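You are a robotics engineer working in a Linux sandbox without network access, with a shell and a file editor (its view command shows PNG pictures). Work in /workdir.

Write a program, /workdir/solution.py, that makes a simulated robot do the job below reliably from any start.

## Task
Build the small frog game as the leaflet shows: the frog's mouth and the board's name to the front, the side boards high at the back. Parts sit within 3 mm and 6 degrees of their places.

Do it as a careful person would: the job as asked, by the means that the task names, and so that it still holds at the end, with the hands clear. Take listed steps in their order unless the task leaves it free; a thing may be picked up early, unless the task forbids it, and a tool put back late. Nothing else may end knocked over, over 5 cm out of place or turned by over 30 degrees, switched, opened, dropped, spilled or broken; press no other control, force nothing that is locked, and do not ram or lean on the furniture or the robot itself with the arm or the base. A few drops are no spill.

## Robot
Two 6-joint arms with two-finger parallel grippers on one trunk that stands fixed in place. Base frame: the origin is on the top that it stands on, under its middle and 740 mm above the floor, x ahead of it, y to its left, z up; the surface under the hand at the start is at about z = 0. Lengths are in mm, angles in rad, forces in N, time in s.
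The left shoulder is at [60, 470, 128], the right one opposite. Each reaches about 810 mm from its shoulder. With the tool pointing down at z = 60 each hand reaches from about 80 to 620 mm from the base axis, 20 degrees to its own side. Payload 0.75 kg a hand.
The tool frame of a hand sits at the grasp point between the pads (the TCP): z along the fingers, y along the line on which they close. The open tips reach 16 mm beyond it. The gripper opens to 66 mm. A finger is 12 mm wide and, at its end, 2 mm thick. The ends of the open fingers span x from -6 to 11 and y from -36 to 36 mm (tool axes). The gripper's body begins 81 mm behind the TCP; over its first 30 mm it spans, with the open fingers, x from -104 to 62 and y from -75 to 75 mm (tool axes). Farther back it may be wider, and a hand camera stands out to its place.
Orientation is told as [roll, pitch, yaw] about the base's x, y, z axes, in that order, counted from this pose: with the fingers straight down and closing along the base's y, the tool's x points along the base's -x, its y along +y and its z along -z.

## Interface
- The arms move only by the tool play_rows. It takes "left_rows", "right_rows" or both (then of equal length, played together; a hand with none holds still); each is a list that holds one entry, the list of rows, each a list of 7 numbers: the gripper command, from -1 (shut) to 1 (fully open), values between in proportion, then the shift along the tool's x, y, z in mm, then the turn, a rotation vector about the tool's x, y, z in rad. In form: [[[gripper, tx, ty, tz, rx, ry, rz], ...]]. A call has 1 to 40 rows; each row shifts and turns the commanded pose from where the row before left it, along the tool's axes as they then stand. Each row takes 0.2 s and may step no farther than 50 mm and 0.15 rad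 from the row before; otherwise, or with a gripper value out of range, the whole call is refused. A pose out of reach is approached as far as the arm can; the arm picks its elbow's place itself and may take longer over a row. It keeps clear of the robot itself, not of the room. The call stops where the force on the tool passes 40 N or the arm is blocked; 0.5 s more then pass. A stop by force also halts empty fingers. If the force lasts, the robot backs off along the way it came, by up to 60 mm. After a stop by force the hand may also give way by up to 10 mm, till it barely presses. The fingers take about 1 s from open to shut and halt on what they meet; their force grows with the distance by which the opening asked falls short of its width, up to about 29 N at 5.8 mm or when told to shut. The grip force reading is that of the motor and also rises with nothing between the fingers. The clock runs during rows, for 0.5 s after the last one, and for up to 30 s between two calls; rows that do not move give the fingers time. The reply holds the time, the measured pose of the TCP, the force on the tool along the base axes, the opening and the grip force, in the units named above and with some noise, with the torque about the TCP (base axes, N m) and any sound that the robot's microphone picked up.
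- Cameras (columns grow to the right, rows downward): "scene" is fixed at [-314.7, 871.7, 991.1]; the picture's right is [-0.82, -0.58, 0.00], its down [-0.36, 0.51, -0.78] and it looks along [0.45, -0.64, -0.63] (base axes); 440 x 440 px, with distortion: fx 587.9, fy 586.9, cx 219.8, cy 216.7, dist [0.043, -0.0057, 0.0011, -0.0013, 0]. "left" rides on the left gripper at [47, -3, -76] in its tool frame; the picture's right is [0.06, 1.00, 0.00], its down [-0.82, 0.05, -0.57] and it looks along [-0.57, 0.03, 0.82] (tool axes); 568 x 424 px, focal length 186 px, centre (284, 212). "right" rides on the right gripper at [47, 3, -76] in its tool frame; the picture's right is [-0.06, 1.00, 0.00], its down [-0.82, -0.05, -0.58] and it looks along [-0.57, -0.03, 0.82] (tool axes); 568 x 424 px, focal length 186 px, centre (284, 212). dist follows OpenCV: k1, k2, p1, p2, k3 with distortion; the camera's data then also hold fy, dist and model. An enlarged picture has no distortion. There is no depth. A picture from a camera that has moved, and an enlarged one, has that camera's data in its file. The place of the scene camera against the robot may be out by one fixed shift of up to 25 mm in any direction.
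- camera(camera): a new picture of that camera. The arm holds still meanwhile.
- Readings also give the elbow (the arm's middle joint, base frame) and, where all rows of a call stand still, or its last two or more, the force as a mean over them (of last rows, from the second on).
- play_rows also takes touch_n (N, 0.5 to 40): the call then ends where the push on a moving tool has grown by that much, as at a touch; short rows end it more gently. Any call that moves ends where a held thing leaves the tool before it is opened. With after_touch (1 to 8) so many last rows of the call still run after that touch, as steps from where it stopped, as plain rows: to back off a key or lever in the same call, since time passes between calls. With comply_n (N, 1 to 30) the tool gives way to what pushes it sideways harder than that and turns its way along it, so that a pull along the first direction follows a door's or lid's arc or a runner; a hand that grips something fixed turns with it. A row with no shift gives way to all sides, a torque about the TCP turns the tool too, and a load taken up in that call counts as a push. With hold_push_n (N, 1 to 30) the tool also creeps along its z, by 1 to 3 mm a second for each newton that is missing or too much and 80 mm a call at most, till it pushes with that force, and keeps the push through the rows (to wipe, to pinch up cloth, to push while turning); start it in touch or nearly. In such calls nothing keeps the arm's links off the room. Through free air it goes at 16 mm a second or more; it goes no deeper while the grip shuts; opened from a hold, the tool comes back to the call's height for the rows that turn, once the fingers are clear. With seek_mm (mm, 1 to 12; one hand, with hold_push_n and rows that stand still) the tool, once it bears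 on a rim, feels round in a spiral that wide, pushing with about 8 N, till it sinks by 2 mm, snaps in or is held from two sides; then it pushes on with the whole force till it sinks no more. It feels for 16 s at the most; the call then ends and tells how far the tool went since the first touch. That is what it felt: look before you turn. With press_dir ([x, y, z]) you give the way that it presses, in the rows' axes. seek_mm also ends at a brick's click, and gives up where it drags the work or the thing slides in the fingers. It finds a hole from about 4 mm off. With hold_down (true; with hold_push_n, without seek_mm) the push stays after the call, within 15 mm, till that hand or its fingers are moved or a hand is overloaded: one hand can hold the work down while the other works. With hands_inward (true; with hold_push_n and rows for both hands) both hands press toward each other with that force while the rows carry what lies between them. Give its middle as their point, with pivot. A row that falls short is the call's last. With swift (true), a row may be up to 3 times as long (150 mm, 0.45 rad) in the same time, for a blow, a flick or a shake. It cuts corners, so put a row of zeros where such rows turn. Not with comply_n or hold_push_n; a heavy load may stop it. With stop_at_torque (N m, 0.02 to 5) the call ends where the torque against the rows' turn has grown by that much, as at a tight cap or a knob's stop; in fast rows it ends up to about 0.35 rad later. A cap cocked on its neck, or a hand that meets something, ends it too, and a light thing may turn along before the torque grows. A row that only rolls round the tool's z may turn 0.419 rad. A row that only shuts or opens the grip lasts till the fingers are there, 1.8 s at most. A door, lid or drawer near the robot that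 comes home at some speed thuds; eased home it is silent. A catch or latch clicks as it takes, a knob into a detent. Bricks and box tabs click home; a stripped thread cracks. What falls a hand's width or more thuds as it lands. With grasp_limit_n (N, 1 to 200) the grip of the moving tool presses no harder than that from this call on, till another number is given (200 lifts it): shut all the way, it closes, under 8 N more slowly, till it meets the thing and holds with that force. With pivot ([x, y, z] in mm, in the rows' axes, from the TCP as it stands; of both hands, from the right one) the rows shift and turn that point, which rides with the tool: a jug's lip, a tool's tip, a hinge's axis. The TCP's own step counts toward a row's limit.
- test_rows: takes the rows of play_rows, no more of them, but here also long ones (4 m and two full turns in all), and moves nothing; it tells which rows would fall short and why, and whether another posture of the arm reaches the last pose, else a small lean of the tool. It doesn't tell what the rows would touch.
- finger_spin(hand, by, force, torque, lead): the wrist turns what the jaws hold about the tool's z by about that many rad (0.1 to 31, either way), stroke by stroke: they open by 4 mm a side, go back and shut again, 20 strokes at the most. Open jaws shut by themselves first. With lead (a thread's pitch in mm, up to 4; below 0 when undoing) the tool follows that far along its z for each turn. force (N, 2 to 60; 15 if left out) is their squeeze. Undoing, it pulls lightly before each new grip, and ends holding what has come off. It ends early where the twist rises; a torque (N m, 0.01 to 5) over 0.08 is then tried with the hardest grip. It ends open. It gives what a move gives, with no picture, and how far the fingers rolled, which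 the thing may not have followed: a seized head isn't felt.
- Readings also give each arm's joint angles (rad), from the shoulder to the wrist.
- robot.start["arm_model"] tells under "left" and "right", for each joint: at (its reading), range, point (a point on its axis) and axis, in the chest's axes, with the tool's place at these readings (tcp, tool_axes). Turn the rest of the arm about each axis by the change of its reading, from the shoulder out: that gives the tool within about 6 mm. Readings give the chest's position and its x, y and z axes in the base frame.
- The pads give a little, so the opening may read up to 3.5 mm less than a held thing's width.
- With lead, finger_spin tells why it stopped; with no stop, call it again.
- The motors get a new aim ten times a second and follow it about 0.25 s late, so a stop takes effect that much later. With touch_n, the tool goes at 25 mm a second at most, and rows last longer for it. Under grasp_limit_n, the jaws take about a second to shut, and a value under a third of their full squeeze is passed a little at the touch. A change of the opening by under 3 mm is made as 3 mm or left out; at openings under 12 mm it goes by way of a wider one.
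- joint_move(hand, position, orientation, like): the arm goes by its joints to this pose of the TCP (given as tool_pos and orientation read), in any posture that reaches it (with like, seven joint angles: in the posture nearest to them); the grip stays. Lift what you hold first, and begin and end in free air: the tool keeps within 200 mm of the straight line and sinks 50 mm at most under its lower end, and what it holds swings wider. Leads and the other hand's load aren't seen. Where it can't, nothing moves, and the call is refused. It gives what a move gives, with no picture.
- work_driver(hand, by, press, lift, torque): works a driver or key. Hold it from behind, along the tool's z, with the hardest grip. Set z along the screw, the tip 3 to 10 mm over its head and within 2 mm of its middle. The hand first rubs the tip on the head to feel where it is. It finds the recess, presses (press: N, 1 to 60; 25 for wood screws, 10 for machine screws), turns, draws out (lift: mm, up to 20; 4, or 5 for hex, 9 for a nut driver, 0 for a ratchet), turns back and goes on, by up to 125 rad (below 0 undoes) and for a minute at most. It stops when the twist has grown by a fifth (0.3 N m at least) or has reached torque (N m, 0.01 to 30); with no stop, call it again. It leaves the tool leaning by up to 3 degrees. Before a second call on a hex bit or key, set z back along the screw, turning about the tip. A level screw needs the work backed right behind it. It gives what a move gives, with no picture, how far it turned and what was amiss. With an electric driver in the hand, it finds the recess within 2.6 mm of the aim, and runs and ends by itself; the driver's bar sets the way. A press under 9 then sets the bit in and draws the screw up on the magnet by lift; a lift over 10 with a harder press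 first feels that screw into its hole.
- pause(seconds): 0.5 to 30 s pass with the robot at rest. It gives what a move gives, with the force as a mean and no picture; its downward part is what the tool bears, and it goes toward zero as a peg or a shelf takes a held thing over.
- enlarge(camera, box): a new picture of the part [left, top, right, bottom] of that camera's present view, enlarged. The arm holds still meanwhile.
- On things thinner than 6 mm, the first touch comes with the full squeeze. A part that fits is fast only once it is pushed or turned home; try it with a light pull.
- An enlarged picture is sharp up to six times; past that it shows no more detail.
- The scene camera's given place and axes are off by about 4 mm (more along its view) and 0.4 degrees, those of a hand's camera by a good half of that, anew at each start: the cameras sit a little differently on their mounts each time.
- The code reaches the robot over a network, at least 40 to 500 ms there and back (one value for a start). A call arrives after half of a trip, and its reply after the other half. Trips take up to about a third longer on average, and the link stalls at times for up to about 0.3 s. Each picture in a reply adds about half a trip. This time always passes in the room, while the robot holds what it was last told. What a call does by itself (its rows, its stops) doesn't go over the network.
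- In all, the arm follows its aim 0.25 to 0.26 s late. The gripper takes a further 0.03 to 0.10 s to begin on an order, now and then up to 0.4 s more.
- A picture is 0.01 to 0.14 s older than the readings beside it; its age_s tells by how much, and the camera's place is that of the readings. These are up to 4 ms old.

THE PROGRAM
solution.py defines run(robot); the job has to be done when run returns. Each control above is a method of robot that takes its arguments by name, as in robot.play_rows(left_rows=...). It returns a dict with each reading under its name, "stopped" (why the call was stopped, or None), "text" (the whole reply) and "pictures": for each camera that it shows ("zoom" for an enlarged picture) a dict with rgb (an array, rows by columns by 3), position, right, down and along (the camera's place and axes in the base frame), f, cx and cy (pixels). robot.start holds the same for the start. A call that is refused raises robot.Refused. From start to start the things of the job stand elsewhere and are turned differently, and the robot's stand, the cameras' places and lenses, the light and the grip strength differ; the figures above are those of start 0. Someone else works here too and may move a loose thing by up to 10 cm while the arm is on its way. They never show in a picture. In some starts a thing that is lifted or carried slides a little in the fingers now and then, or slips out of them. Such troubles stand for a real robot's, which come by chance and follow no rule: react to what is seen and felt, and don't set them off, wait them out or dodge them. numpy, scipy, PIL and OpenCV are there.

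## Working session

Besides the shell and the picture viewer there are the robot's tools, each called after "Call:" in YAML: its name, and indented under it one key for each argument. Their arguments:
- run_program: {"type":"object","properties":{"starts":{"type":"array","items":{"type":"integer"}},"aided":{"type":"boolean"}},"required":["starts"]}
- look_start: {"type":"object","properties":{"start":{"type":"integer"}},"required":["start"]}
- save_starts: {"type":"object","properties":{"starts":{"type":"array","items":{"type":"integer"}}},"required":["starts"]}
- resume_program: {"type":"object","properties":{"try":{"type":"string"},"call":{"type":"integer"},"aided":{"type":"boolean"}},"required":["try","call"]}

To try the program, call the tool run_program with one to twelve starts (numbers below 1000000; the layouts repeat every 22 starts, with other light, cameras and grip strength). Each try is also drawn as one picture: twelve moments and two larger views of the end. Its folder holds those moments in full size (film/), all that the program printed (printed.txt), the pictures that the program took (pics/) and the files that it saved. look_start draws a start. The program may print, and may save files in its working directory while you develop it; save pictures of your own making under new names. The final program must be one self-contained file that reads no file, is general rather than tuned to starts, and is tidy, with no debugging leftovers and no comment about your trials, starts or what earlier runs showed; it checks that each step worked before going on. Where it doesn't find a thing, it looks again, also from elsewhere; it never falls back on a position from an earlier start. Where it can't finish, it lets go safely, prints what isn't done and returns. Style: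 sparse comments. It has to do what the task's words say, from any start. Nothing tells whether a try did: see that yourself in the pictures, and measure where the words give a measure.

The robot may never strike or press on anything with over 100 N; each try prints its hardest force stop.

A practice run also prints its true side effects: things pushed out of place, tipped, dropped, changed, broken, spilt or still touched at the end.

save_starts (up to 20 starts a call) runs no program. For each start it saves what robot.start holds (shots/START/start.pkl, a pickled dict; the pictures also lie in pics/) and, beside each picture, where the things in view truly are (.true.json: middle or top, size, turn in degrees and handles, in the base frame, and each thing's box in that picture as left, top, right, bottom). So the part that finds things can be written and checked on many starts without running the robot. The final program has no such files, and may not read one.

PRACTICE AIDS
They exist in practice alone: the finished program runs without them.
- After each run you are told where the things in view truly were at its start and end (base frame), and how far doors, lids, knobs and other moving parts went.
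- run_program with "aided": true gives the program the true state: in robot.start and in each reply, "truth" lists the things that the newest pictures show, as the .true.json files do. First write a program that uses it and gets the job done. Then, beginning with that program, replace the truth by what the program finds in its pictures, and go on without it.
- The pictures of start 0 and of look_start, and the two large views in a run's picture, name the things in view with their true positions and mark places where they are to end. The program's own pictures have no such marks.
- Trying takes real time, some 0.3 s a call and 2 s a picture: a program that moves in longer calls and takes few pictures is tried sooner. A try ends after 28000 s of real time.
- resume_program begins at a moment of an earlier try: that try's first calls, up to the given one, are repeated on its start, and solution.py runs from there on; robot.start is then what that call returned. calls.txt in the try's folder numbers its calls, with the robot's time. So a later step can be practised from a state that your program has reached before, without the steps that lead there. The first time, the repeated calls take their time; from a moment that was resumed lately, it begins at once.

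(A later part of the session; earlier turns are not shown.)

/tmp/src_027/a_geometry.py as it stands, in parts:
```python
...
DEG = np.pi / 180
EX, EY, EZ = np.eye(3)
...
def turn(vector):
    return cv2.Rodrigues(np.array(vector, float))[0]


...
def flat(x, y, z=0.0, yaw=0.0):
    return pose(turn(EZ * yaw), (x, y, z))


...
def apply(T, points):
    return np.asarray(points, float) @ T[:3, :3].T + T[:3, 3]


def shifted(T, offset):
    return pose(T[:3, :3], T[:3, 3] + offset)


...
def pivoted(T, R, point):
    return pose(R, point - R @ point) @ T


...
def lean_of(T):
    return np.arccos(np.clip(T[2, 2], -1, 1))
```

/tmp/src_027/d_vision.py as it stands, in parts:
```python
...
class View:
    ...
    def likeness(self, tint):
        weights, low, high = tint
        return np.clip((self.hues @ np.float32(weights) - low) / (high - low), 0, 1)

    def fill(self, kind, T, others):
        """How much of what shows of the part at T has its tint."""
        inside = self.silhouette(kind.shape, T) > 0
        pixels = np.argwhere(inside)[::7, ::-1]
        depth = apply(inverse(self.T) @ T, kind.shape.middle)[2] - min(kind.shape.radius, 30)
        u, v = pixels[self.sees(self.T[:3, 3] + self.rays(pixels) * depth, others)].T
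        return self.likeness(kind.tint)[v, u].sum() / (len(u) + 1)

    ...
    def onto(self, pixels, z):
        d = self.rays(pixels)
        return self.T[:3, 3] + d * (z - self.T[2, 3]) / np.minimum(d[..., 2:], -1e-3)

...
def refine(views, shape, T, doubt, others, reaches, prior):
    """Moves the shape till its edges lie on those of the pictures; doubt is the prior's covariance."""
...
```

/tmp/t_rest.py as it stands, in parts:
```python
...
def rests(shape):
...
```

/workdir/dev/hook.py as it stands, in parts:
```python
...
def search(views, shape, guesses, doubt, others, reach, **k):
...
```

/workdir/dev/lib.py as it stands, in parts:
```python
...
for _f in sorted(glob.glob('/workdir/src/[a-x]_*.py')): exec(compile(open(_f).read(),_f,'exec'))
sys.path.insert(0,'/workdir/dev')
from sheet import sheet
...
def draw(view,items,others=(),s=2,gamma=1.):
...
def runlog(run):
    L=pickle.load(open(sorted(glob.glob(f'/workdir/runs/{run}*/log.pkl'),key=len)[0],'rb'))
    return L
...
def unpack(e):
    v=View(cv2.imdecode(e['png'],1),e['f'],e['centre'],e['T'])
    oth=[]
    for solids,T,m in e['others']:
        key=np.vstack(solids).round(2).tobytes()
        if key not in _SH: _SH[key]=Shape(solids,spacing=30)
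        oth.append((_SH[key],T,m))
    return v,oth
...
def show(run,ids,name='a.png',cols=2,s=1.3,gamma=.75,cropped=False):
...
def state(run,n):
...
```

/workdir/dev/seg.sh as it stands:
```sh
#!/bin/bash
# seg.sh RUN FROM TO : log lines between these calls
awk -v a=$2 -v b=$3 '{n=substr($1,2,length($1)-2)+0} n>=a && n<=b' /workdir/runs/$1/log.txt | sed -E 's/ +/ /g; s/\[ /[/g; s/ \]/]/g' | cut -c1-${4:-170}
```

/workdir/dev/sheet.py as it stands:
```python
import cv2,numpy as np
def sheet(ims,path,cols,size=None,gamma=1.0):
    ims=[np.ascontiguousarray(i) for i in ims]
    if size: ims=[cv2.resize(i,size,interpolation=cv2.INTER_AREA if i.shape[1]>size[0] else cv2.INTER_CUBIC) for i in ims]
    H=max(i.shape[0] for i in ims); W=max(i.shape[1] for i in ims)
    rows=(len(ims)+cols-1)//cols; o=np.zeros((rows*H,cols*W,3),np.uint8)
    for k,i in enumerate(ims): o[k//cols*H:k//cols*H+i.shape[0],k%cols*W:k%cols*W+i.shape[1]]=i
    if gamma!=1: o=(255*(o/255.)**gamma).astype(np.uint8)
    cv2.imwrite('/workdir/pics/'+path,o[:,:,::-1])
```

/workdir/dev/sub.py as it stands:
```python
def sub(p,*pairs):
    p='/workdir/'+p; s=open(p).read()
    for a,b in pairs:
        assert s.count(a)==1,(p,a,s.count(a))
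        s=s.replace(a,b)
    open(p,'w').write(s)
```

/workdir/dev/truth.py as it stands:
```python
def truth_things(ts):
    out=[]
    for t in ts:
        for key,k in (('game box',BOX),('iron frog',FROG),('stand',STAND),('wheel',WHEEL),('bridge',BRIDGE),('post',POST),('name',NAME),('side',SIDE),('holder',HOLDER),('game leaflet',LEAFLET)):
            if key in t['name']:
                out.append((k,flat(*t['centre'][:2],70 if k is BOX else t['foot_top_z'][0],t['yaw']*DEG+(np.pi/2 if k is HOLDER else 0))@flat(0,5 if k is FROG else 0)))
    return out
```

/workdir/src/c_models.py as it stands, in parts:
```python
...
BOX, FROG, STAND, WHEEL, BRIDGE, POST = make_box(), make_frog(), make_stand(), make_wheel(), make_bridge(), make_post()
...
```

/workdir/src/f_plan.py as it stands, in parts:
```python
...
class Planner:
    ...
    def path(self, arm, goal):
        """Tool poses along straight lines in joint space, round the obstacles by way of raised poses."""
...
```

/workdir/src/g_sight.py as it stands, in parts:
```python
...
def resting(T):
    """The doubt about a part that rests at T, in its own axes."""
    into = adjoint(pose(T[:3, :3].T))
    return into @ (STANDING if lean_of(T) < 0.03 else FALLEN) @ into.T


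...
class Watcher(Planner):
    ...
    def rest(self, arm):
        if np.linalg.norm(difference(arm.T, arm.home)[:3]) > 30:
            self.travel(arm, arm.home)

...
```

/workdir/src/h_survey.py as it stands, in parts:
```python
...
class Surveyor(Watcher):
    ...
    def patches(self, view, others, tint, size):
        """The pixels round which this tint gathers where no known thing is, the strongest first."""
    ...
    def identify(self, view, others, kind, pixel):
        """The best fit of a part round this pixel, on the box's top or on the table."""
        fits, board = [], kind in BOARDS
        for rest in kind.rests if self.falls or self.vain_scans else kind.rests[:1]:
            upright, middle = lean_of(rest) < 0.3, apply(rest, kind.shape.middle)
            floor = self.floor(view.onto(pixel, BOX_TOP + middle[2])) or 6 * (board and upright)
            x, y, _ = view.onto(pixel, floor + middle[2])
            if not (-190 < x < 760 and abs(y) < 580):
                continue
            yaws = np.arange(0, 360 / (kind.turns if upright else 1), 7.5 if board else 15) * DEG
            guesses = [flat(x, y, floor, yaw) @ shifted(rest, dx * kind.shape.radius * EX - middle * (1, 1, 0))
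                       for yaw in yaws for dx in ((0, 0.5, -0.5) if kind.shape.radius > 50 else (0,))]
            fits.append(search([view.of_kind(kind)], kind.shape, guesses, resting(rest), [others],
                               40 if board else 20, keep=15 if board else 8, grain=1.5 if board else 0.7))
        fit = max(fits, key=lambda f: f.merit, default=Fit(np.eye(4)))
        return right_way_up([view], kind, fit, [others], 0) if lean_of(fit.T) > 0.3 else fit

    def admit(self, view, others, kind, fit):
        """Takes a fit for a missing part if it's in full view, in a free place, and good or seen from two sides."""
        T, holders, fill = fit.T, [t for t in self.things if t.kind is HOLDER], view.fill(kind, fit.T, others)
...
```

```bash
cd /workdir; dev/seg.sh 036_start22 350 470 150 | grep -vE "settle|travel|tile" | head -70; python - <<'E'
import sys; sys.path.insert(0,'dev')
from lib import *
show('036_start22',[104,105,106,107],s=1)
E
```

```text
[351] lead post share 0.52 n 94 fill 0.52 [258.4 -321.7 -0.] | vs truth [29.4 -8.9 -0.] [-0.1 0. 2.8]
[353] lead post share 0.52 n 183 fill 0.92 [207. -81.1 13.] | vs truth [175.9 4.7 -57.] [1. -88.3 -1.]
[353] lead post share 0.52 n 197 fill 0.92 [142.3 -89.6 12.8] | vs truth [227.9 49.3 12.8] [37.2 85.7 -32.4]
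[356] lead post share 0.52 n 297 fill 0.73 [349.8 -546.6 13.2] | vs truth [251.4 17.2 13.2] [23.8 89.4 -13.7]
[356] lead post share 0.54 n 134 fill 0.70 [262.2 -332.7 2.5] | vs truth [-28.2 20.5 2.5] [-5.3 -1.7 -0.2]
[356] lead post share 0.67 n 119 fill 0.91 [439.2 -560.5 -0.] | vs truth [92.3 -301.8 -0.] [0.1 0.3 9.6]
[358] lead post share 0.68 n 200 fill 0.51 [403.4 -556.8 16.4] | vs truth [61.4 -283.4 16.4] [-24.9 -88.5 -12.7]
[358] lead post share 0.64 n 150 fill 0.37 [403.8 -556.7 16.] | vs truth [61.8 -283.4 16.] [12.5 86.4 -24.6]
[362] lead post share 0.55 n 222 fill 0.17 [482.5 -554.9 14.4] | vs truth [134. -315. 14.4] [11.2 92.9 -27.5]
[364] lead post share 0.57 n 200 fill 0.64 [273.9 -558.9 11.3] | vs truth [-56.8 -230.4 11.3] [10.5 85.5 -26.9]
[364] lead post share 0.55 n 302 fill 0.78 [537.3 -557. 1.7] | vs truth [182.7 -340. 1.7] [13.4 97.6 -26.4]
[366] lead post share 0.53 n 225 fill 0.37 [473.7 -557.2 15.7] | vs truth [124.9 -313.4 15.7] [17.9 88.8 -20.6]
[366] lead post share 0.51 n 240 fill 0.35 [649.9 -555.9 15.4] | vs truth [-285.2 386.6 15.4] [21.4 91.5 -18.]
[366] lead post share 0.60 n 225 fill 0.26 [576.6 -556.2 13.5] | vs truth [-218.7 355.9 13.5] [18.5 79.6 -18.9]
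[370] lead post share 0.57 n 227 fill 0.33 [364.7 -559. 11.7] | vs truth [25.5 -268.9 11.7] [18.4 98.3 -20.4]
[370] lead post share 0.52 n 196 fill 0.29 [530.1 -556.7 12.4] | vs truth [-176.4 336.7 12.4] [21.3 88.5 -17.]
[374] lead post share 0.58 n 227 fill 0.35 [606.5 -556.1 15.] | vs truth [-245.8 368.5 15.] [22. 94.4 -17.]
[374] lead post share 0.50 n 254 fill 0.37 [352.8 -557. 15.2] | vs truth [15.5 -262. 15.2] [7.9 91.4 -7.4]
[374] lead post share 0.51 n 225 fill 0.29 [540.1 -556.7 13.1] | vs truth [-185.4 340.9 13.1] [19.6 83.6 -18.1]
[378] lead post share 0.56 n 175 fill 0.59 [541.5 -559.1 13.5] | vs truth [-185.6 343.8 13.5] [33.4 85. -33.7]
[378] lead post share 0.55 n 222 fill 0.25 [413.8 -557.1 15.4] | vs truth [70.8 -287.9 15.4] [14.8 86.5 -22.8]
[382] lead post share 0.54 n 244 fill 0.40 [544.9 -556.5 13.6] | vs truth [-189.8 342.8 13.6] [21.3 87. -16.9]
[382] lead post share 0.51 n 225 fill 0.39 [662.6 -555.6 11.8] | vs truth [-296.9 391.8 11.8] [22.5 91.6 -16.9]
[382] lead post share 0.52 n 225 fill 0.36 [501.8 -556.9 14.5] | vs truth [150.6 -325. 14.5] [16.8 89.2 -21.4]
[386] lead post share 0.59 n 141 fill 0.21 [504.7 -1.3 14.1] | vs truth [129.3 38.2 -55.9] [-0.5 75.6 -2.7]
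[386] lead post share 0.62 n 74 fill 0.15 [557.5 -94.6 10.3] | vs truth [-170.4 60.8 -59.7] [-2. -87.7 -0.9]
[386] lead post share 0.58 n 195 fill 0.22 [535.6 -98.7 12.5] | vs truth [148.1 -62.2 -57.5] [1.9 90.1 -0.1]
[388] lead post share 0.60 n 100 fill 0.77 [187.1 -98.3 17.3] | vs truth [-197.7 -19.3 -52.7] [-6.9 91.1 22.9]
[390] lead post share 0.88 n 225 fill 0.31 [266.3 -305.4 8.4] | vs truth [43.4 2.5 8.4] [10.4 -92.5 -10.1]
[392] lead post share 0.56 n 196 fill 0.62 [141.7 -114.7 13.9] | vs truth [208.5 33.3 13.9] [31.5 84.8 -33.9]
[392] lead post share 0.53 n 224 fill 0.59 [282.9 -96.7 12.9] | vs truth [102.5 29.4 -57.1] [0.4 90.1 1.3]
[392] lead post share 0.55 n 186 fill 0.30 [48.4 25.7 16.4] | vs truth [-253.4 -195.9 16.4] [-44.2 78.3 19.8]
[394] lead post share 0.86 n 158 fill 0.79 [16.6 -321.1 19.7] | vs truth [29.3 7.7 19.7] [1.2 -98.6 -0.6]
[396] lead post share 0.56 n 211 fill 0.49 [137.7 -117.1 13.2] | vs truth [204.2 34.8 13.2] [29.1 82.3 -35.5]
[396] lead post share 0.56 n 209 fill 0.50 [137.8 -117.1 12.4] | vs truth [204.2 34.7 12.4] [29. 82.1 -35.5]
[396] lead post share 0.60 n 143 fill 0.26 [46. 20.9 15.] | vs truth [-248.1 -194.5 15.] [-40.4 85.3 24.1]
[403] lead post share 0.68 n 129 fill 0.31 [43.9 17.1 13.7] | vs truth [-244. -193.6 13.7] [-36.9 83.2 27.8]
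[403] lead post share 0.73 n 149 fill 0.19 [44.1 44.2 16.1] | vs truth [-264.5 -211.2 16.1] [-36. 81.6 28.1]
[405] lead post share 0.56 n 173 fill 0.93 [597.3 -555. 5.1] | vs truth [237.9 -363.6 5.1] [-37.9 -76. -0.3]
[408] lead post share 0.70 n 197 fill 0.40 [-111.1 -271. 26.4] | vs truth [-121.6 -75.2 26.4] [-44.8 -80.3 -29.8]
[408] lead post share 0.72 n 196 fill 0.40 [-111.9 -196.6 26.7] | vs truth [-19.6 171. 26.7] [40. -83.1 24.4]
[408] lead post share 0.85 n 223 fill 0.95 [15.6 -323. 13.5] | vs truth [31.3 8.2 13.5] [2.9 -92.6 -2.8]
[412] lead post share 0.63 n 144 fill 0.18 [503.8 23.1 11.2] | vs truth [131.4 62.6 -58.8] [1.3 80.4 -0.9]
[412] lead post share 0.81 n 106 fill 0.40 [368.3 119.6 17.2] | vs truth [-111.2 -7.8 -52.8] [13.8 88.5 3.2]
[414] lead post share 0.72 n 197 fill 0.49 [-114.3 -143.5 19.6] | vs truth [207.6 -18.9 19.6] [43.2 76.3 -31.5]
[414] lead post share 0.55 n 211 fill 0.25 [-103.4 -80.8 9.6] | vs truth [240.6 -73.4 9.6] [-33. 74.3 30.9]
[414] lead post share 0.76 n 211 fill 0.15 [-115. -68.9 20.5] | vs truth [257.1 -74.8 20.5] [42.6 75.1 -32.1]
[414] lead post share 0.65 n 197 fill 0.25 [-113.8 -96.5 24.5] | vs truth [-238.1 54.7 24.5] [-44.2 -78.6 -30.3]
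[417] lead post share 0.53 n 211 fill 0.33 [-111.3 -408.5 12.] | vs truth [31.5 179.1 12.] [41.9 79.7 -31.9]
[419] lead post share 0.63 n 122 fill 0.39 [224.9 313.3 17.5] | vs truth [98.5 111. -52.5] [3.5 76.8 -6.4]
[421] lead post share 0.60 n 257 fill 0.33 [-115.8 -5.9 26.6] | vs truth [299. -121.8 26.6] [42.7 75.4 -31.9]
[421] lead post share 0.74 n 211 fill 0.23 [-115. 74.5 35.5] | vs truth [-351.2 183. 35.5] [-46.3 -84.4 -28.4]
[421] lead post share 0.75 n 211 fill 0.37 [-117.4 75.7 24.3] | vs truth [-182.3 -353.8 24.3] [-37.7 77.5 27.3]
[421] lead post share 0.58 n 232 fill 0.15 [-205.4 61.5 25.7] | vs truth [410.9 -113.8 25.7] [39.5 -93.2 26.7]
[421] lead post share 0.56 n 105 fill 0.37 [52.3 58.2 5.4] | vs truth [-133.6 313.3 -64.6] [-19.4 -81.1 6.1]
[427] lead post share 0.59 n 177 fill 0.38 [148.5 421.4 13.9] | vs truth [173.6 -215.2 -56.1] [-32.6 85.2 27.3]
[427] lead post share 0.56 n 218 fill 0.30 [112.2 384.3 14.5] | vs truth [-214.1 182.8 -55.5] [-27.9 88.3 33.5]
[429] lead post share 0.74 n 49 fill 0.24 [503.2 174.1 12.2] | vs truth [148.4 -73.6 -57.8] [-27.4 78.3 32.6]
[431] lead post share 0.51 n 201 fill 0.25 [141.7 417.9 13.3] | vs truth [180.8 -212.5 -56.7] [-31.4 82.4 30.7]
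[431] lead post share 0.77 n 94 fill 0.21 [256.4 227.1 13.9] | vs truth [-90.1 9.1 -56.1] [-4.4 90.2 -4.2]
[431] lead post share 0.50 n 245 fill 0.15 [120.8 397.7 11.5] | vs truth [-204. 195. -58.5] [-29.6 87.2 31.2]
[433] lead paddle wheel share 0.65 n 84 fill 0.19 [358.6 234.5 -0.] | vs truth [150.2 -192.3 -86.] [-0. -0. -5.4]
[433] lead post share 0.51 n 150 fill 0.12 [498.6 195.3 14.4] | vs truth [-51.9 -146.4 -55.6] [-1.1 90.2 -4.3]
[435] lead post share 0.64 n 239 fill 0.56 [-118.2 73.7 15.9] | vs truth [353.1 -180.3 15.9] [45. 77.7 -29.5]
[435] lead post share 0.76 n 211 fill 0.54 [-119.9 145.5 11.6] | vs truth [233.3 401.5 11.6] [37.6 -72.3 26.8]
[435] lead post share 0.57 n 222 fill 0.25 [-121.3 358.4 15.9] | vs truth [-185.5 -449.1 -54.1] [-3.6 88.2 -13.2]
[435] lead post share 0.71 n 196 fill 0.20 [-119. 149.2 15.7] | vs truth [403.3 -236.7 15.7] [44.6 77.4 -30.]
[435] lead post share 0.58 n 232 fill 0.19 [-135.4 133.7 4.7] | vs truth [214.3 405.5 4.7] [-40.9 -71.7 -32.4]
[437] lead paddle wheel share 0.54 n 118 fill 0.26 [47.6 342.6 0.] | vs truth [290.2 105.7 -86.] [0.1 -0.1 -4.8]
[437] lead post share 0.52 n 235 fill 0.15 [153.5 433.9 13.2] | vs truth [167.1 -227. -56.8] [-28.9 85. 31.9]
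```

View /workdir/pics/a.png

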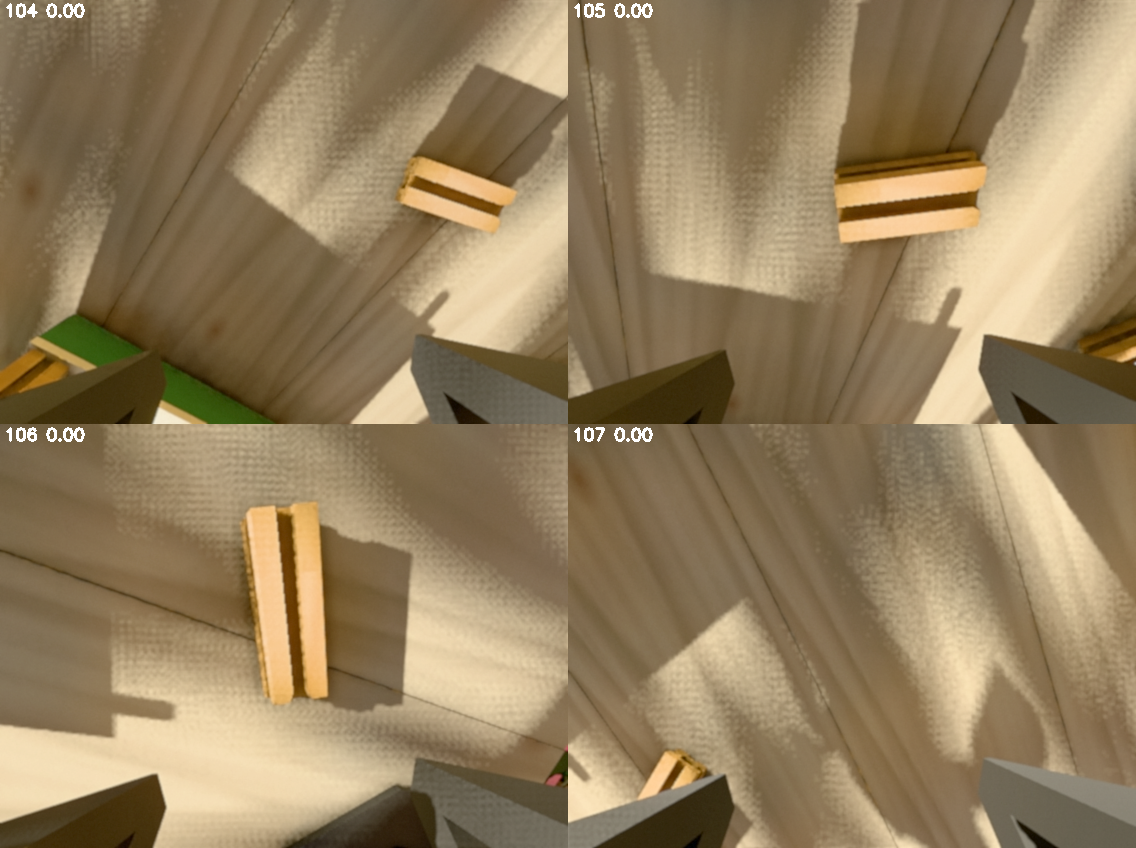

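```bash
cd /workdir; sed -n '/^def state/,$p' dev/lib.py; cat > /tmp/t_p.py <<'E'
import sys; sys.path.insert(0,'/workdir/dev')
from lib import *
L=runlog('036_start22'); W=state('036_start22',342); W.falls=True
ims=[]
for i in (104,105,106):
    v,oth=unpack(L[i]['views'][0])
    px=W.patches(v,oth,POST.tint,14)
    print(i,px[:4], [v.onto(p,13) for p in px[:2]])
    f=W.identify(v,oth,POST,px[0]); print(f.share,f.count,v.fill(POST,f.T,oth),apply(f.T,POST.shape.middle),lean_of(f.T))
    ims.append(draw(v,[(POST.shape,f.T)],oth,s=1))
    ims.append(np.dstack([(v.likeness(POST.tint)*255).astype(np.uint8)]*3))
    best=None
    for yaw in np.arange(0,360,5):
        T=flat(233,-327,0,yaw*DEG)@shifted(POST.rests[1],-apply(POST.rests[1],POST.shape.middle)*(1,1,0))
        g=refine([v],POST.shape,T,resting(T),[oth],(6,4,3,2,2),T)
        if best is None or g.merit>best.merit: best=g
    print(' true',best.share,best.count,v.fill(POST,best.T,oth),apply(best.T,POST.shape.middle))
sheet(ims,'a.png',2)
E
python /tmp/t_p.py
```

```text
def state(run,n):
    d=pickle.loads(pickle.load(open(sorted(glob.glob(f'/workdir/runs/{run}*/states.pkl'),key=len)[0],'rb'))[n])
    class R: start=d['start']; Refused=ValueError
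    for p in R.start['pictures'].values(): p['rgb']=np.zeros((424,568,3),np.uint8)
    W=Builder(R); W.box.place,W.box.cov=d['place'],d['cov']; vars(W).update(d['extra']); W.things=[]
    SEATS=[s for _,ss in STEPS for s in ss]
    for a,s in zip(W.arms,d['arms']):
        a.friction.state,a.friction.cov=s.pop('fs'),s.pop('fc'); vars(a).update(s)
    for name,local,who,seat,width in d['things']:
        t=Thing(KINDS[name]); t.local=local; t.grasp=Grasp(**width) if isinstance(width,dict) else Grasp(None,width,width+12) if width else None
        t.carrier=None if who is None else W.box if who=='box' else W.arms[who]; t.seat=None if seat is None else SEATS[seat]; W.things.append(t)
    return W
def tilt(T): return round(np.arccos(-T[2,2])/DEG)
104 [array([457.5, 157.5]), array([117.5, 317.5])] [array([ 250.48, -339.95,   13.  ]), array([370.99, -92.42,  13.  ])]
0.6003239 312 0.43509266 [ 254.39 -315.09   34.53] 0.013860802211001902
 true 0.8857792 295 0.41562888 [ 234.73 -325.02   12.41]
105 [array([333.5, 153.5])] [array([ 244.04, -341.05,   13.  ])]
0.613439 372 0.36893183 [ 222.45 -331.02   14.26] 1.6057511041221044
 true 0.9225512 341 0.47261852 [ 234.65 -325.04   13.72]
106 [array([297.5, 113.5]), array([305.5, 245.5])] [array([ 262.47, -320.73,   13.  ]), array([ 216.61, -341.57,   13.  ])]
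0.5317222 328 0.25637987 [ 247.44 -318.71   13.97] 1.5834468521750726
 true 0.6699327 279 0.35069993 [ 235.49 -327.68    8.67]
```

View /workdir/pics/a.png

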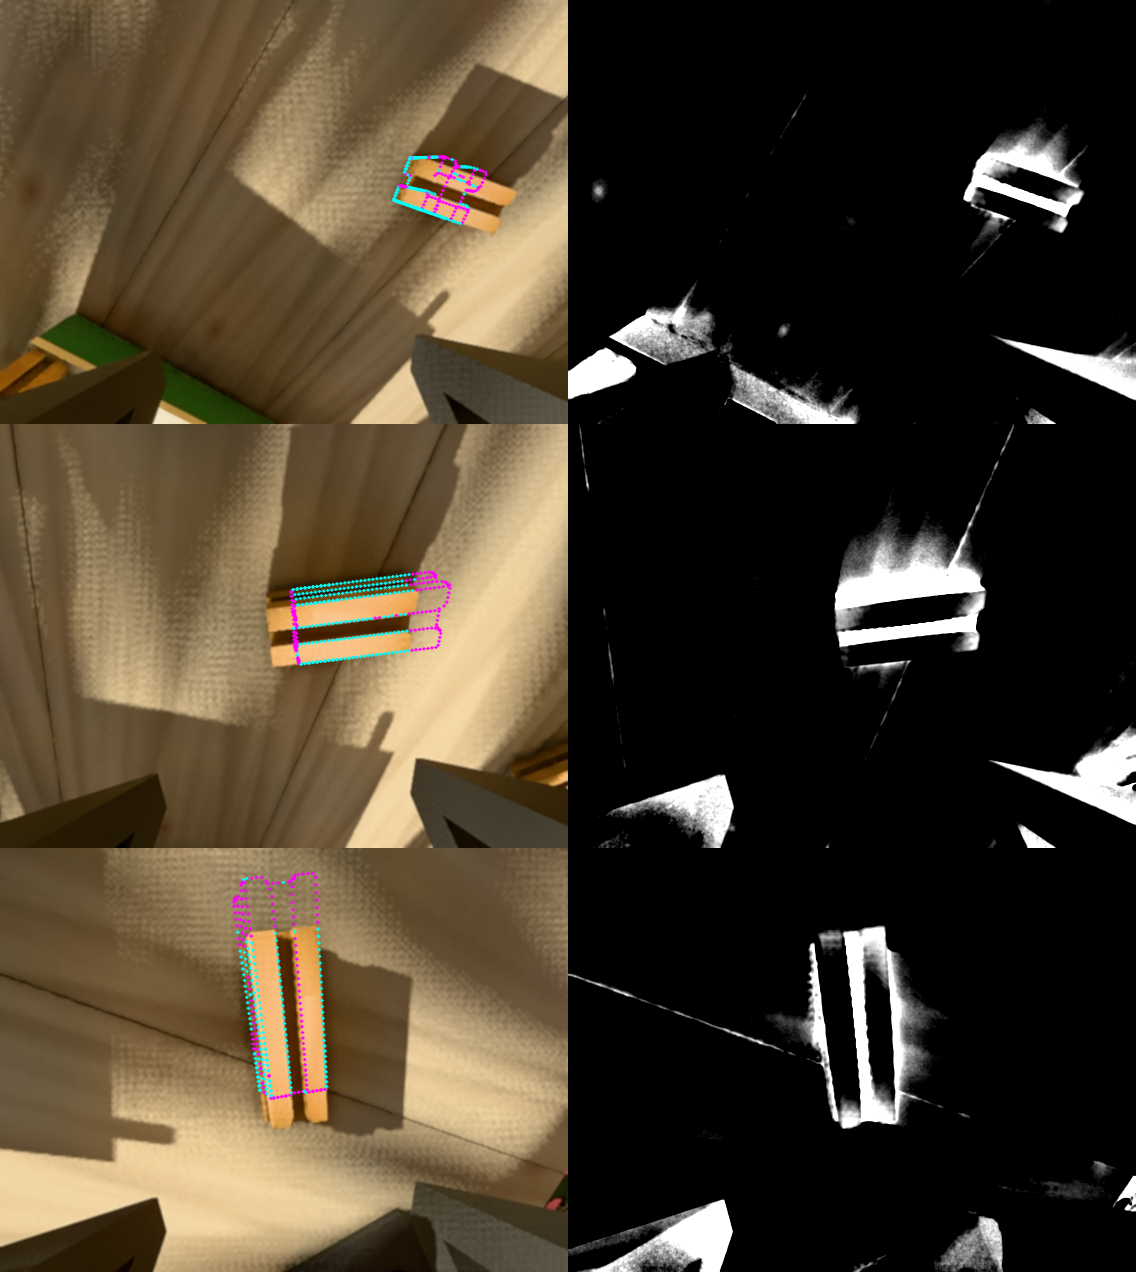

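```bash
cd /workdir; python - <<'E'
import sys; sys.path.insert(0,'dev')
from sub import sub
sub('src/h_survey.py',
('''                               40 if board else 20, keep=15 if board else 8, grain=1.5 if board else 0.7))
''','''                               40 if board else 20, keep=15 if board else 8, grain=1.5 if board else 0.7))
            if not upright and not board and fits[-1].share > 0.3:
                T, middle = fits[-1].T, apply(fits[-1].T, kind.shape.middle) - middle * EZ - floor * EZ
                level = pivoted(T, turn(np.cross(T[:3, :3] @ rest[2, :3], EZ)), apply(T, kind.shape.middle))
                fits.append(search([view], kind.shape, [shifted(level, -middle[2] * EZ)], resting(rest), [others], 25))
'''))
E
python /tmp/t_p.py; dev/seg.sh 036_start22 452 520 150 | grep -vE "settle|travel|tile|lead" | head -40
```

```text
104 [array([457.5, 157.5]), array([117.5, 317.5])] [array([ 250.48, -339.95,   13.  ]), array([370.99, -92.42,  13.  ])]
0.88512015 295 0.41715726 [ 234.7  -325.03   12.3 ] 1.5636065931625107
 true 0.8857792 295 0.41562888 [ 234.73 -325.02   12.41]
105 [array([333.5, 153.5])] [array([ 244.04, -341.05,   13.  ])]
0.9103452 365 0.47128156 [ 234.73 -325.06   13.87] 1.6078072558613983
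 true 0.9225512 341 0.47261852 [ 234.65 -325.04   13.72]
106 [array([297.5, 113.5]), array([305.5, 245.5])] [array([ 262.47, -320.73,   13.  ]), array([ 216.61, -341.57,   13.  ])]
0.77767813 330 0.38779703 [ 235.25 -324.71   13.44] 1.5837274791738398
 true 0.6699327 279 0.35069993 [ 235.49 -327.68    8.67]
[452] TROUBLE not found: post t 1330
[454] grip left 66.0 -> 65.9
[456] grip right 66.0 -> 65.9
[456] TROUBLE no way to bring the post to its seat t 1347
[458] grip left 66.0 -> 65.9
[460] grip right 66.0 -> 65.9
[460] SCAN [60.2 -271.4 10.1] ['post', 'post']
[466] ADMIT post share 0.79 n 255 fill 0.66 [60.5 -269.5 11.3] | vs truth [-38.5 7. 11.3] [2.5 88. 2.7]
[472] ADMIT post share 0.91 n 372 fill 0.74 [266.5 -309.8 13.] | vs truth [-41.7 1.6 13.] [-0.5 89.4 0.1]
[472] PLAN post right from [60.5 -269.5 11.3] to [224.9 -202. 13.7] tilt 20 cost 18.1 stop lean 88 t 1392
[475] #162 sight_standing post share 0.96 n 164 moved [-3.2 -0.7 0.3] [-0.8 3.3 -2.6] | vs truth [-38.3 6. 14.5] [-0.3 91.3 1.3]
[479] grip right 0 -> 25.5
[482] #163 sight_held post share 0.97 n 115 moved [1.1 -1.4 0.4] [0.4 -1.4 -0.1] | vs truth [-39.2 -1.7 12.7] [1.8 86.3 2.7]
[484] #164 sight_held post share 0.95 n 115 moved [-0.4 -0.1 0.6] [-0.1 0.1 -0.5] | vs truth [-39.2 -1. 13.4] [1.9 87.8 2.7]
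[490] grip right 38 -> 38.4
[491] SCAN [224.9 -202. 13.7] ['post']
[495] ADMIT post share 0.95 n 337 fill 0.76 [224.6 -202.1 13.8] | vs truth [-39.7 -0.7 13.8] [-0.6 90.6 0.9]
[495] PLAN post right from [224.6 -202.1 13.8] to [287.2 -150. 1.] tilt 44 cost 9.9 stop lean 5 t 1442
[497] #167 sight_standing post share 0.91 n 210 moved [-0. -0.8 -0.5] [-0.2 -1.1 0.2] | vs truth [-40.1 -1.4 13.9] [-0.6 89.5 1.2]
[501] grip right 0 -> 25.1
[504] #168 sight_held post share 1.00 n 114 moved [1.4 1.2 0.4] [0.4 0.6 -0.8] | vs truth [1.3 1.4 0.9] [0.2 5.3 0.2]
[506] #169 sight_held post share 0.94 n 115 moved [0.4 -1.1 -0.9] [-0.1 -0.1 0.4] | vs truth [2.1 2. -0.] [0. 4.3 0.6]
[512] grip right 38 -> 38.0
[513] SCAN [287.2 -150. 1.] ['post']
[515] ADMIT post share 0.75 n 144 fill 0.84 [288.6 -150.5 0.1] | vs truth [4.6 1.5 0.1] [-0.2 0. 0.9]
[515] PLAN post left from [288.6 -150.5 0.1] to [113.6 201.8 70.] tilt 28 cost 5.5 t 1488
[518] #171 sight_standing post share 0.89 n 183 moved [0.1 -0.4 -0.1] [0.1 -0. -0.5] | vs truth [4.7 1.1 0.1] [-0. -0. 0.4]
```

```bash
cd /workdir; dev/seg.sh 036_start22 156 175 170 | grep -vE "settle"; echo; dev/seg.sh 036_start22 785 822 170 | grep -vE "settle"; echo;  dev/seg.sh 036_start31 150 222 170 | grep -vE "settle|sight_box"
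```

```text
[156] #55 sight_standing bridge share 0.89 n 128 moved [-0.1 2.5 -0.] [0. 0.3 -0.3] | vs truth [-2.4 -3.5 -1.2] [0.2 0.2 0.8]
[162] grip right 0 -> 13.5
[164] travel right [177.5 155.5 137.1] off [-6.5 -2.8 14.9] [1.3 -1.2 -0.5]
[165] #56 sight_box box share 0.94 n 106 moved [0.2 -0.3 0.] [0.2 0. 0.1] | vs truth [-0.1 0.9 0.] [0.2 0. 0.3]
[166] #57 sight_held bridge share 0.94 n 77 moved [7.2 -1.4 -9.6] [-0.3 -12.2 -0.2] | vs truth [3.3 -0.6 5.7] [0.7 -11. 1.]
[166] TROUBLE the bridge has shifted in the hand t 453
[168] grip left 61.8 -> 61.8
[169] PLAN bridge right from [175.4 167.6 89.8] to [200.3 -24.6 70.] tilt 27 cost 1.4 t 458
[170] travel right [199.2 -26.8 148.] off [-0.1 0.1 -1.7] [-0.2 0.3 -0.3]
[171] #58 sight_box box share 0.96 n 152 moved [0.4 -0. -0.5] [-0.2 -0.2 -0.] | vs truth [0.2 1.2 -0.5] [-0.2 -0.2 0.2]
[172] #59 sight_held bridge share 0.88 n 75 moved [0.3 0.1 0.3] [0.3 -0.7 0.2] | vs truth [0.4 -3.3 -0.4] [-0.2 -1. 0.9]
[174] #60 sight_box box share 0.97 n 112 moved [-0. 0.3 -0.3] [-0. -0.1 -0.1] | vs truth [-0.3 1.8 -0.3] [-0. -0.1 0.2]
[175] #61 sight_held bridge share 0.94 n 77 moved [-0.1 -0. -0.4] [-0.5 0.6 -0.3] | vs truth [-0.5 -3.5 -1.] [-0.8 0.6 1.1]

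[785] #229 sight_box box share 0.91 n 240 moved [0.1 0.1 0.] [-0.1 -0.5 -0.] | vs truth [-0.4 1.9 0.] [-0.1 -0.5 0.4]
[787] #230 sight_held side board share 0.89 n 241 moved [-3.1 -2.1 -1.] [-0.7 4. -0.2] | vs truth [1.6 -0. 8.7] [-1.2 4.2 0.1]
[789] #231 sight_box box share 0.91 n 224 moved [0.3 -0.2 0.2] [-0.2 -0.3 -0.1] | vs truth [-0.2 1.6 0.2] [-0.2 -0.3 0.4]
[791] #232 sight_held side board share 0.91 n 241 moved [0.2 -0.2 -0.2] [-0.3 -0.1 -0.1] | vs truth [3.8 0.2 -0.] [-0.1 -0.2 0.5]
[794] circle 63 at [0.9 1. 68.7] [0.3 -0.4 0.3] F [-1.7 -2.8 0.6] w 4.9
[795] circle 63 at [1.8 1. 64.] [0.3 -0.5 0.1] F [-1.5 -2.2 -0.1] w 4.9
[796] lower 51 at [1.7 1.2 55.7] [0.4 -0.5 -0.1] F [-0.8 0.6 2.7] w 4.9
[797] circle 51 at [0.6 -1. 51.] [-0. -0.1 -0.2] F [-0.4 -2.4 -0.9] w 4.9
[799] #233 sight_held side board share 0.91 n 222 moved [3.5 2.2 2.5] [-0.2 -7.7 0.2] | vs truth [8.4 0.6 14.5] [-0.2 -7.9 0.5]
[799] BLOCKED
[800] TROUBLE the side board won't go in t 2136
[802] grip left 41.8 -> 42.0
[803] PLAN side board right from [272.4 -64.9 166.] to [267.3 -67.1 70.] tilt 19 cost 6.3 t 2140
[804] travel left [289.8 470. 270.] off [-0.8 -5.6 -0.8] [1.6 0.3 2.3]
[805] travel right [248.3 -67.5 197.7] off [1.4 -0.1 -1.4] [-0.1 0.2 -0.2]
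[806] travel left [308.5 112. 256.2] off [-5.3 0.1 -0.1] [0.4 -1.3 -1.7]
[807] #234 sight_box box share 0.93 n 206 moved [0.4 -0.2 -0.1] [0.2 -0.1 -0.] | vs truth [-0. 1.7 -0.1] [0.2 -0.1 0.4]
[808] #235 sight_box box share 0.91 n 254 moved [-0.2 0.1 0.6] [-0.3 -0.5 -0.1] | vs truth [-0.5 1.9 0.6] [-0.3 -0.5 0.3]
[810] #236 sight_held side board share 0.87 n 241 moved [-0.1 0.2 0.2] [0.5 0.2 -0.2] | vs truth [4.2 0.6 0.5] [0.6 0.3 0.3]
[812] #237 sight_box box share 0.91 n 225 moved [0.4 -0. 0.3] [-0. -0.2 -0.] | vs truth [0. 1.9 0.3] [-0. -0.2 0.4]
[814] #238 sight_held side board share 0.91 n 245 moved [-0. -0.1 0.1] [-0.2 -0.1 0.] | vs truth [3.9 0.6 0.6] [0.3 -0. 0.4]
[819] circle 63 at [-0. 0.8 66.3] [0.2 0.1 -0.3] F [-1.6 -3.3 -1.4] w 4.9
[820] circle 63 at [0.6 0.2 60.3] [0.1 -0.1 -0.1] F [-0.3 -1.7 0.2] w 4.9
[821] lower 51 at [0. 0.1 52.3] [0.1 0. -0.] F [-0.1 0.1 1.5] w 4.9

[152] grip right 0 -> 25.5
[154] travel right [291.1 -16.1 165.5] off [-2.8 0.3 2.3] [-0.1 0.2 -0.2]
[156] #57 sight_held paddle wheel share 0.77 n 165 moved [1.1 -0. 1.] [-0.7 0.2 0.2] | vs truth [-0.1 2. -0.2] [-0.7 0.5 -0.3]
[159] #59 sight_held paddle wheel share 0.74 n 164 moved [0.2 -0.2 -0.4] [-0.4 -0. -0.1] | vs truth [0.2 1.9 0.2] [-0.3 0.2 0.]
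[164] lower 18 at [1.1 0.6 20.5] [-0.1 -0.4 0.3] F [-0.1 2.8 8.1] w 25.5
[165] circle 18 at [-0.9 0.1 20.] [-0. 0. -0.1] F [2.9 6.5 3.2] w 25.5
[166] lower 6 at [2.7 0. 14.1] [-0.2 -1.1 0.1] F [0.1 4.7 11.3] w 25.2
[167] circle 6 at [1.2 0.6 13.6] [-0.5 -1.1 0.4] F [1.8 5.6 6.8] w 25.2
[168] circle 6 at [1. 0.4 13.9] [-0.5 -1.4 0.2] F [2.3 5.7 7.7] w 25.2
[169] circle 6 at [0.3 0.5 13.9] [-0.6 -1.3 0.2] F [2.1 6.7 6.1] w 25.2
[170] circle 6 at [-0.3 0.6 13.9] [-0.6 -1.2 0.2] F [1.8 6.5 8.3] w 25.2
[171] circle 6 at [2.2 0.6 13.3] [-0.4 -1.6 0.5] F [3. 6.6 7.8] w 25.2
[172] circle 6 at [-0.6 0.6 13.9] [-0.4 -1.4 0.5] F [-0.6 5.4 9.5] w 25.2
[172] BLOCKED
[173] TROUBLE the paddle wheel won't go in t 444
[175] grip left 66.0 -> 66.0
[176] PLAN paddle wheel right from [290.8 -18.2 125.2] to [291.1 -17.6 87.3] tilt 1 cost 2.3 t 447
[177] travel right [290.8 -18.3 164.9] off [0.2 0.6 3.3] [0.2 -0.8 -0.1]
[179] #61 sight_held paddle wheel share 0.82 n 167 moved [-8.8 0.6 5.] [0.9 19.1 -0.] | vs truth [-3.8 -2. 11.7] [0.8 18.3 -0.6]
[179] TROUBLE the paddle wheel has shifted in the hand t 455
[181] grip left 66.0 -> 66.0
[182] PLAN paddle wheel right from [292.4 -8.4 147.5] to [291.2 -17.6 87.3] tilt 1 cost 1.5 t 459
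[184] travel right [291.9 -14.4 162.2] off [2.9 0.7 -1.2] [-0. 0.3 0.6]
[186] #63 sight_held paddle wheel share 0.75 n 166 moved [0.1 0. -0.1] [0.2 -0.1 0.2] | vs truth [-0.2 2.3 0.1] [0.4 0.1 -0.1]
[189] #65 sight_held paddle wheel share 0.77 n 166 moved [0.2 -0.1 -0.3] [-0.1 0. -0.1] | vs truth [0.7 2. 0.4] [-0.5 -0.1 0.1]
[194] lower 18 at [0.1 -0.3 17.9] [-0.2 0. 0.1] F [0.5 -0.7 1.6] w 25.2
[195] lower 6 at [0.7 0.4 6.2] [-0. 0.1 -0.1] F [-0.1 0.8 1.] w 25.2
[196] lower -4 at [1.3 0.5 1.2] [-0.4 -0.6 -0.2] F [-0.8 -1.5 10.4] w 25.2
[198] grip right 42 -> 42.2
[201] #67 inspect paddle wheel share 0.92 n 172 moved [0.3 -2.5 0.] [-8.9 0.3 -0.1] | vs truth [0.5 0.2 1.3] [-8.9 0.3 0.2]
[201] inspected paddle wheel off 0.4 turned -8.9 [([294.0, -18.0, 103.0], 88.0, 9)]
[201] PLAN bridge right from [385.4 -367.2 -0.2] to [299. 74. 70.] tilt 15 cost 3.1 t 484
[202] travel right [402.3 -378.7 94.8] off [-0.6 1. -3.6] [-0.7 -0.5 -0.]
[203] #68 sight_standing bridge share 0.97 n 143 moved [-0. 0.6 -0.2] [0. 0. -0.3] | vs truth [2. 2.3 -0.3] [0.1 0. 0.3]
[211] grip right 0 -> 13.6
[213] travel right [298.9 71.2 139.9] off [-0.7 -3.1 7.6] [0.4 -0.5 -0.2]
[215] #70 sight_held bridge share 0.77 n 73 moved [0.1 0.3 -2.4] [-0.5 -5.7 -0.1] | vs truth [0.5 1.9 -2.5] [-0.2 -5.2 -0.5]
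[215] TROUBLE the bridge has shifted in the hand t 510
[217] grip left 66.0 -> 66.0
[218] PLAN bridge right from [295.2 76.6 105.7] to [293.5 -109.5 70.] tilt 14 cost 0.2 t 513
[220] travel right [293.1 -109.9 142.7] off [-0.7 0.3 -2.4] [0. -0.3 -0.2]
[222] #72 sight_held bridge share 0.97 n 72 moved [-0.1 -0.1 2.8] [1.3 6.2 0.5] | vs truth [-1.8 -2.4 3.6] [1.5 6.4 -0.1]
```

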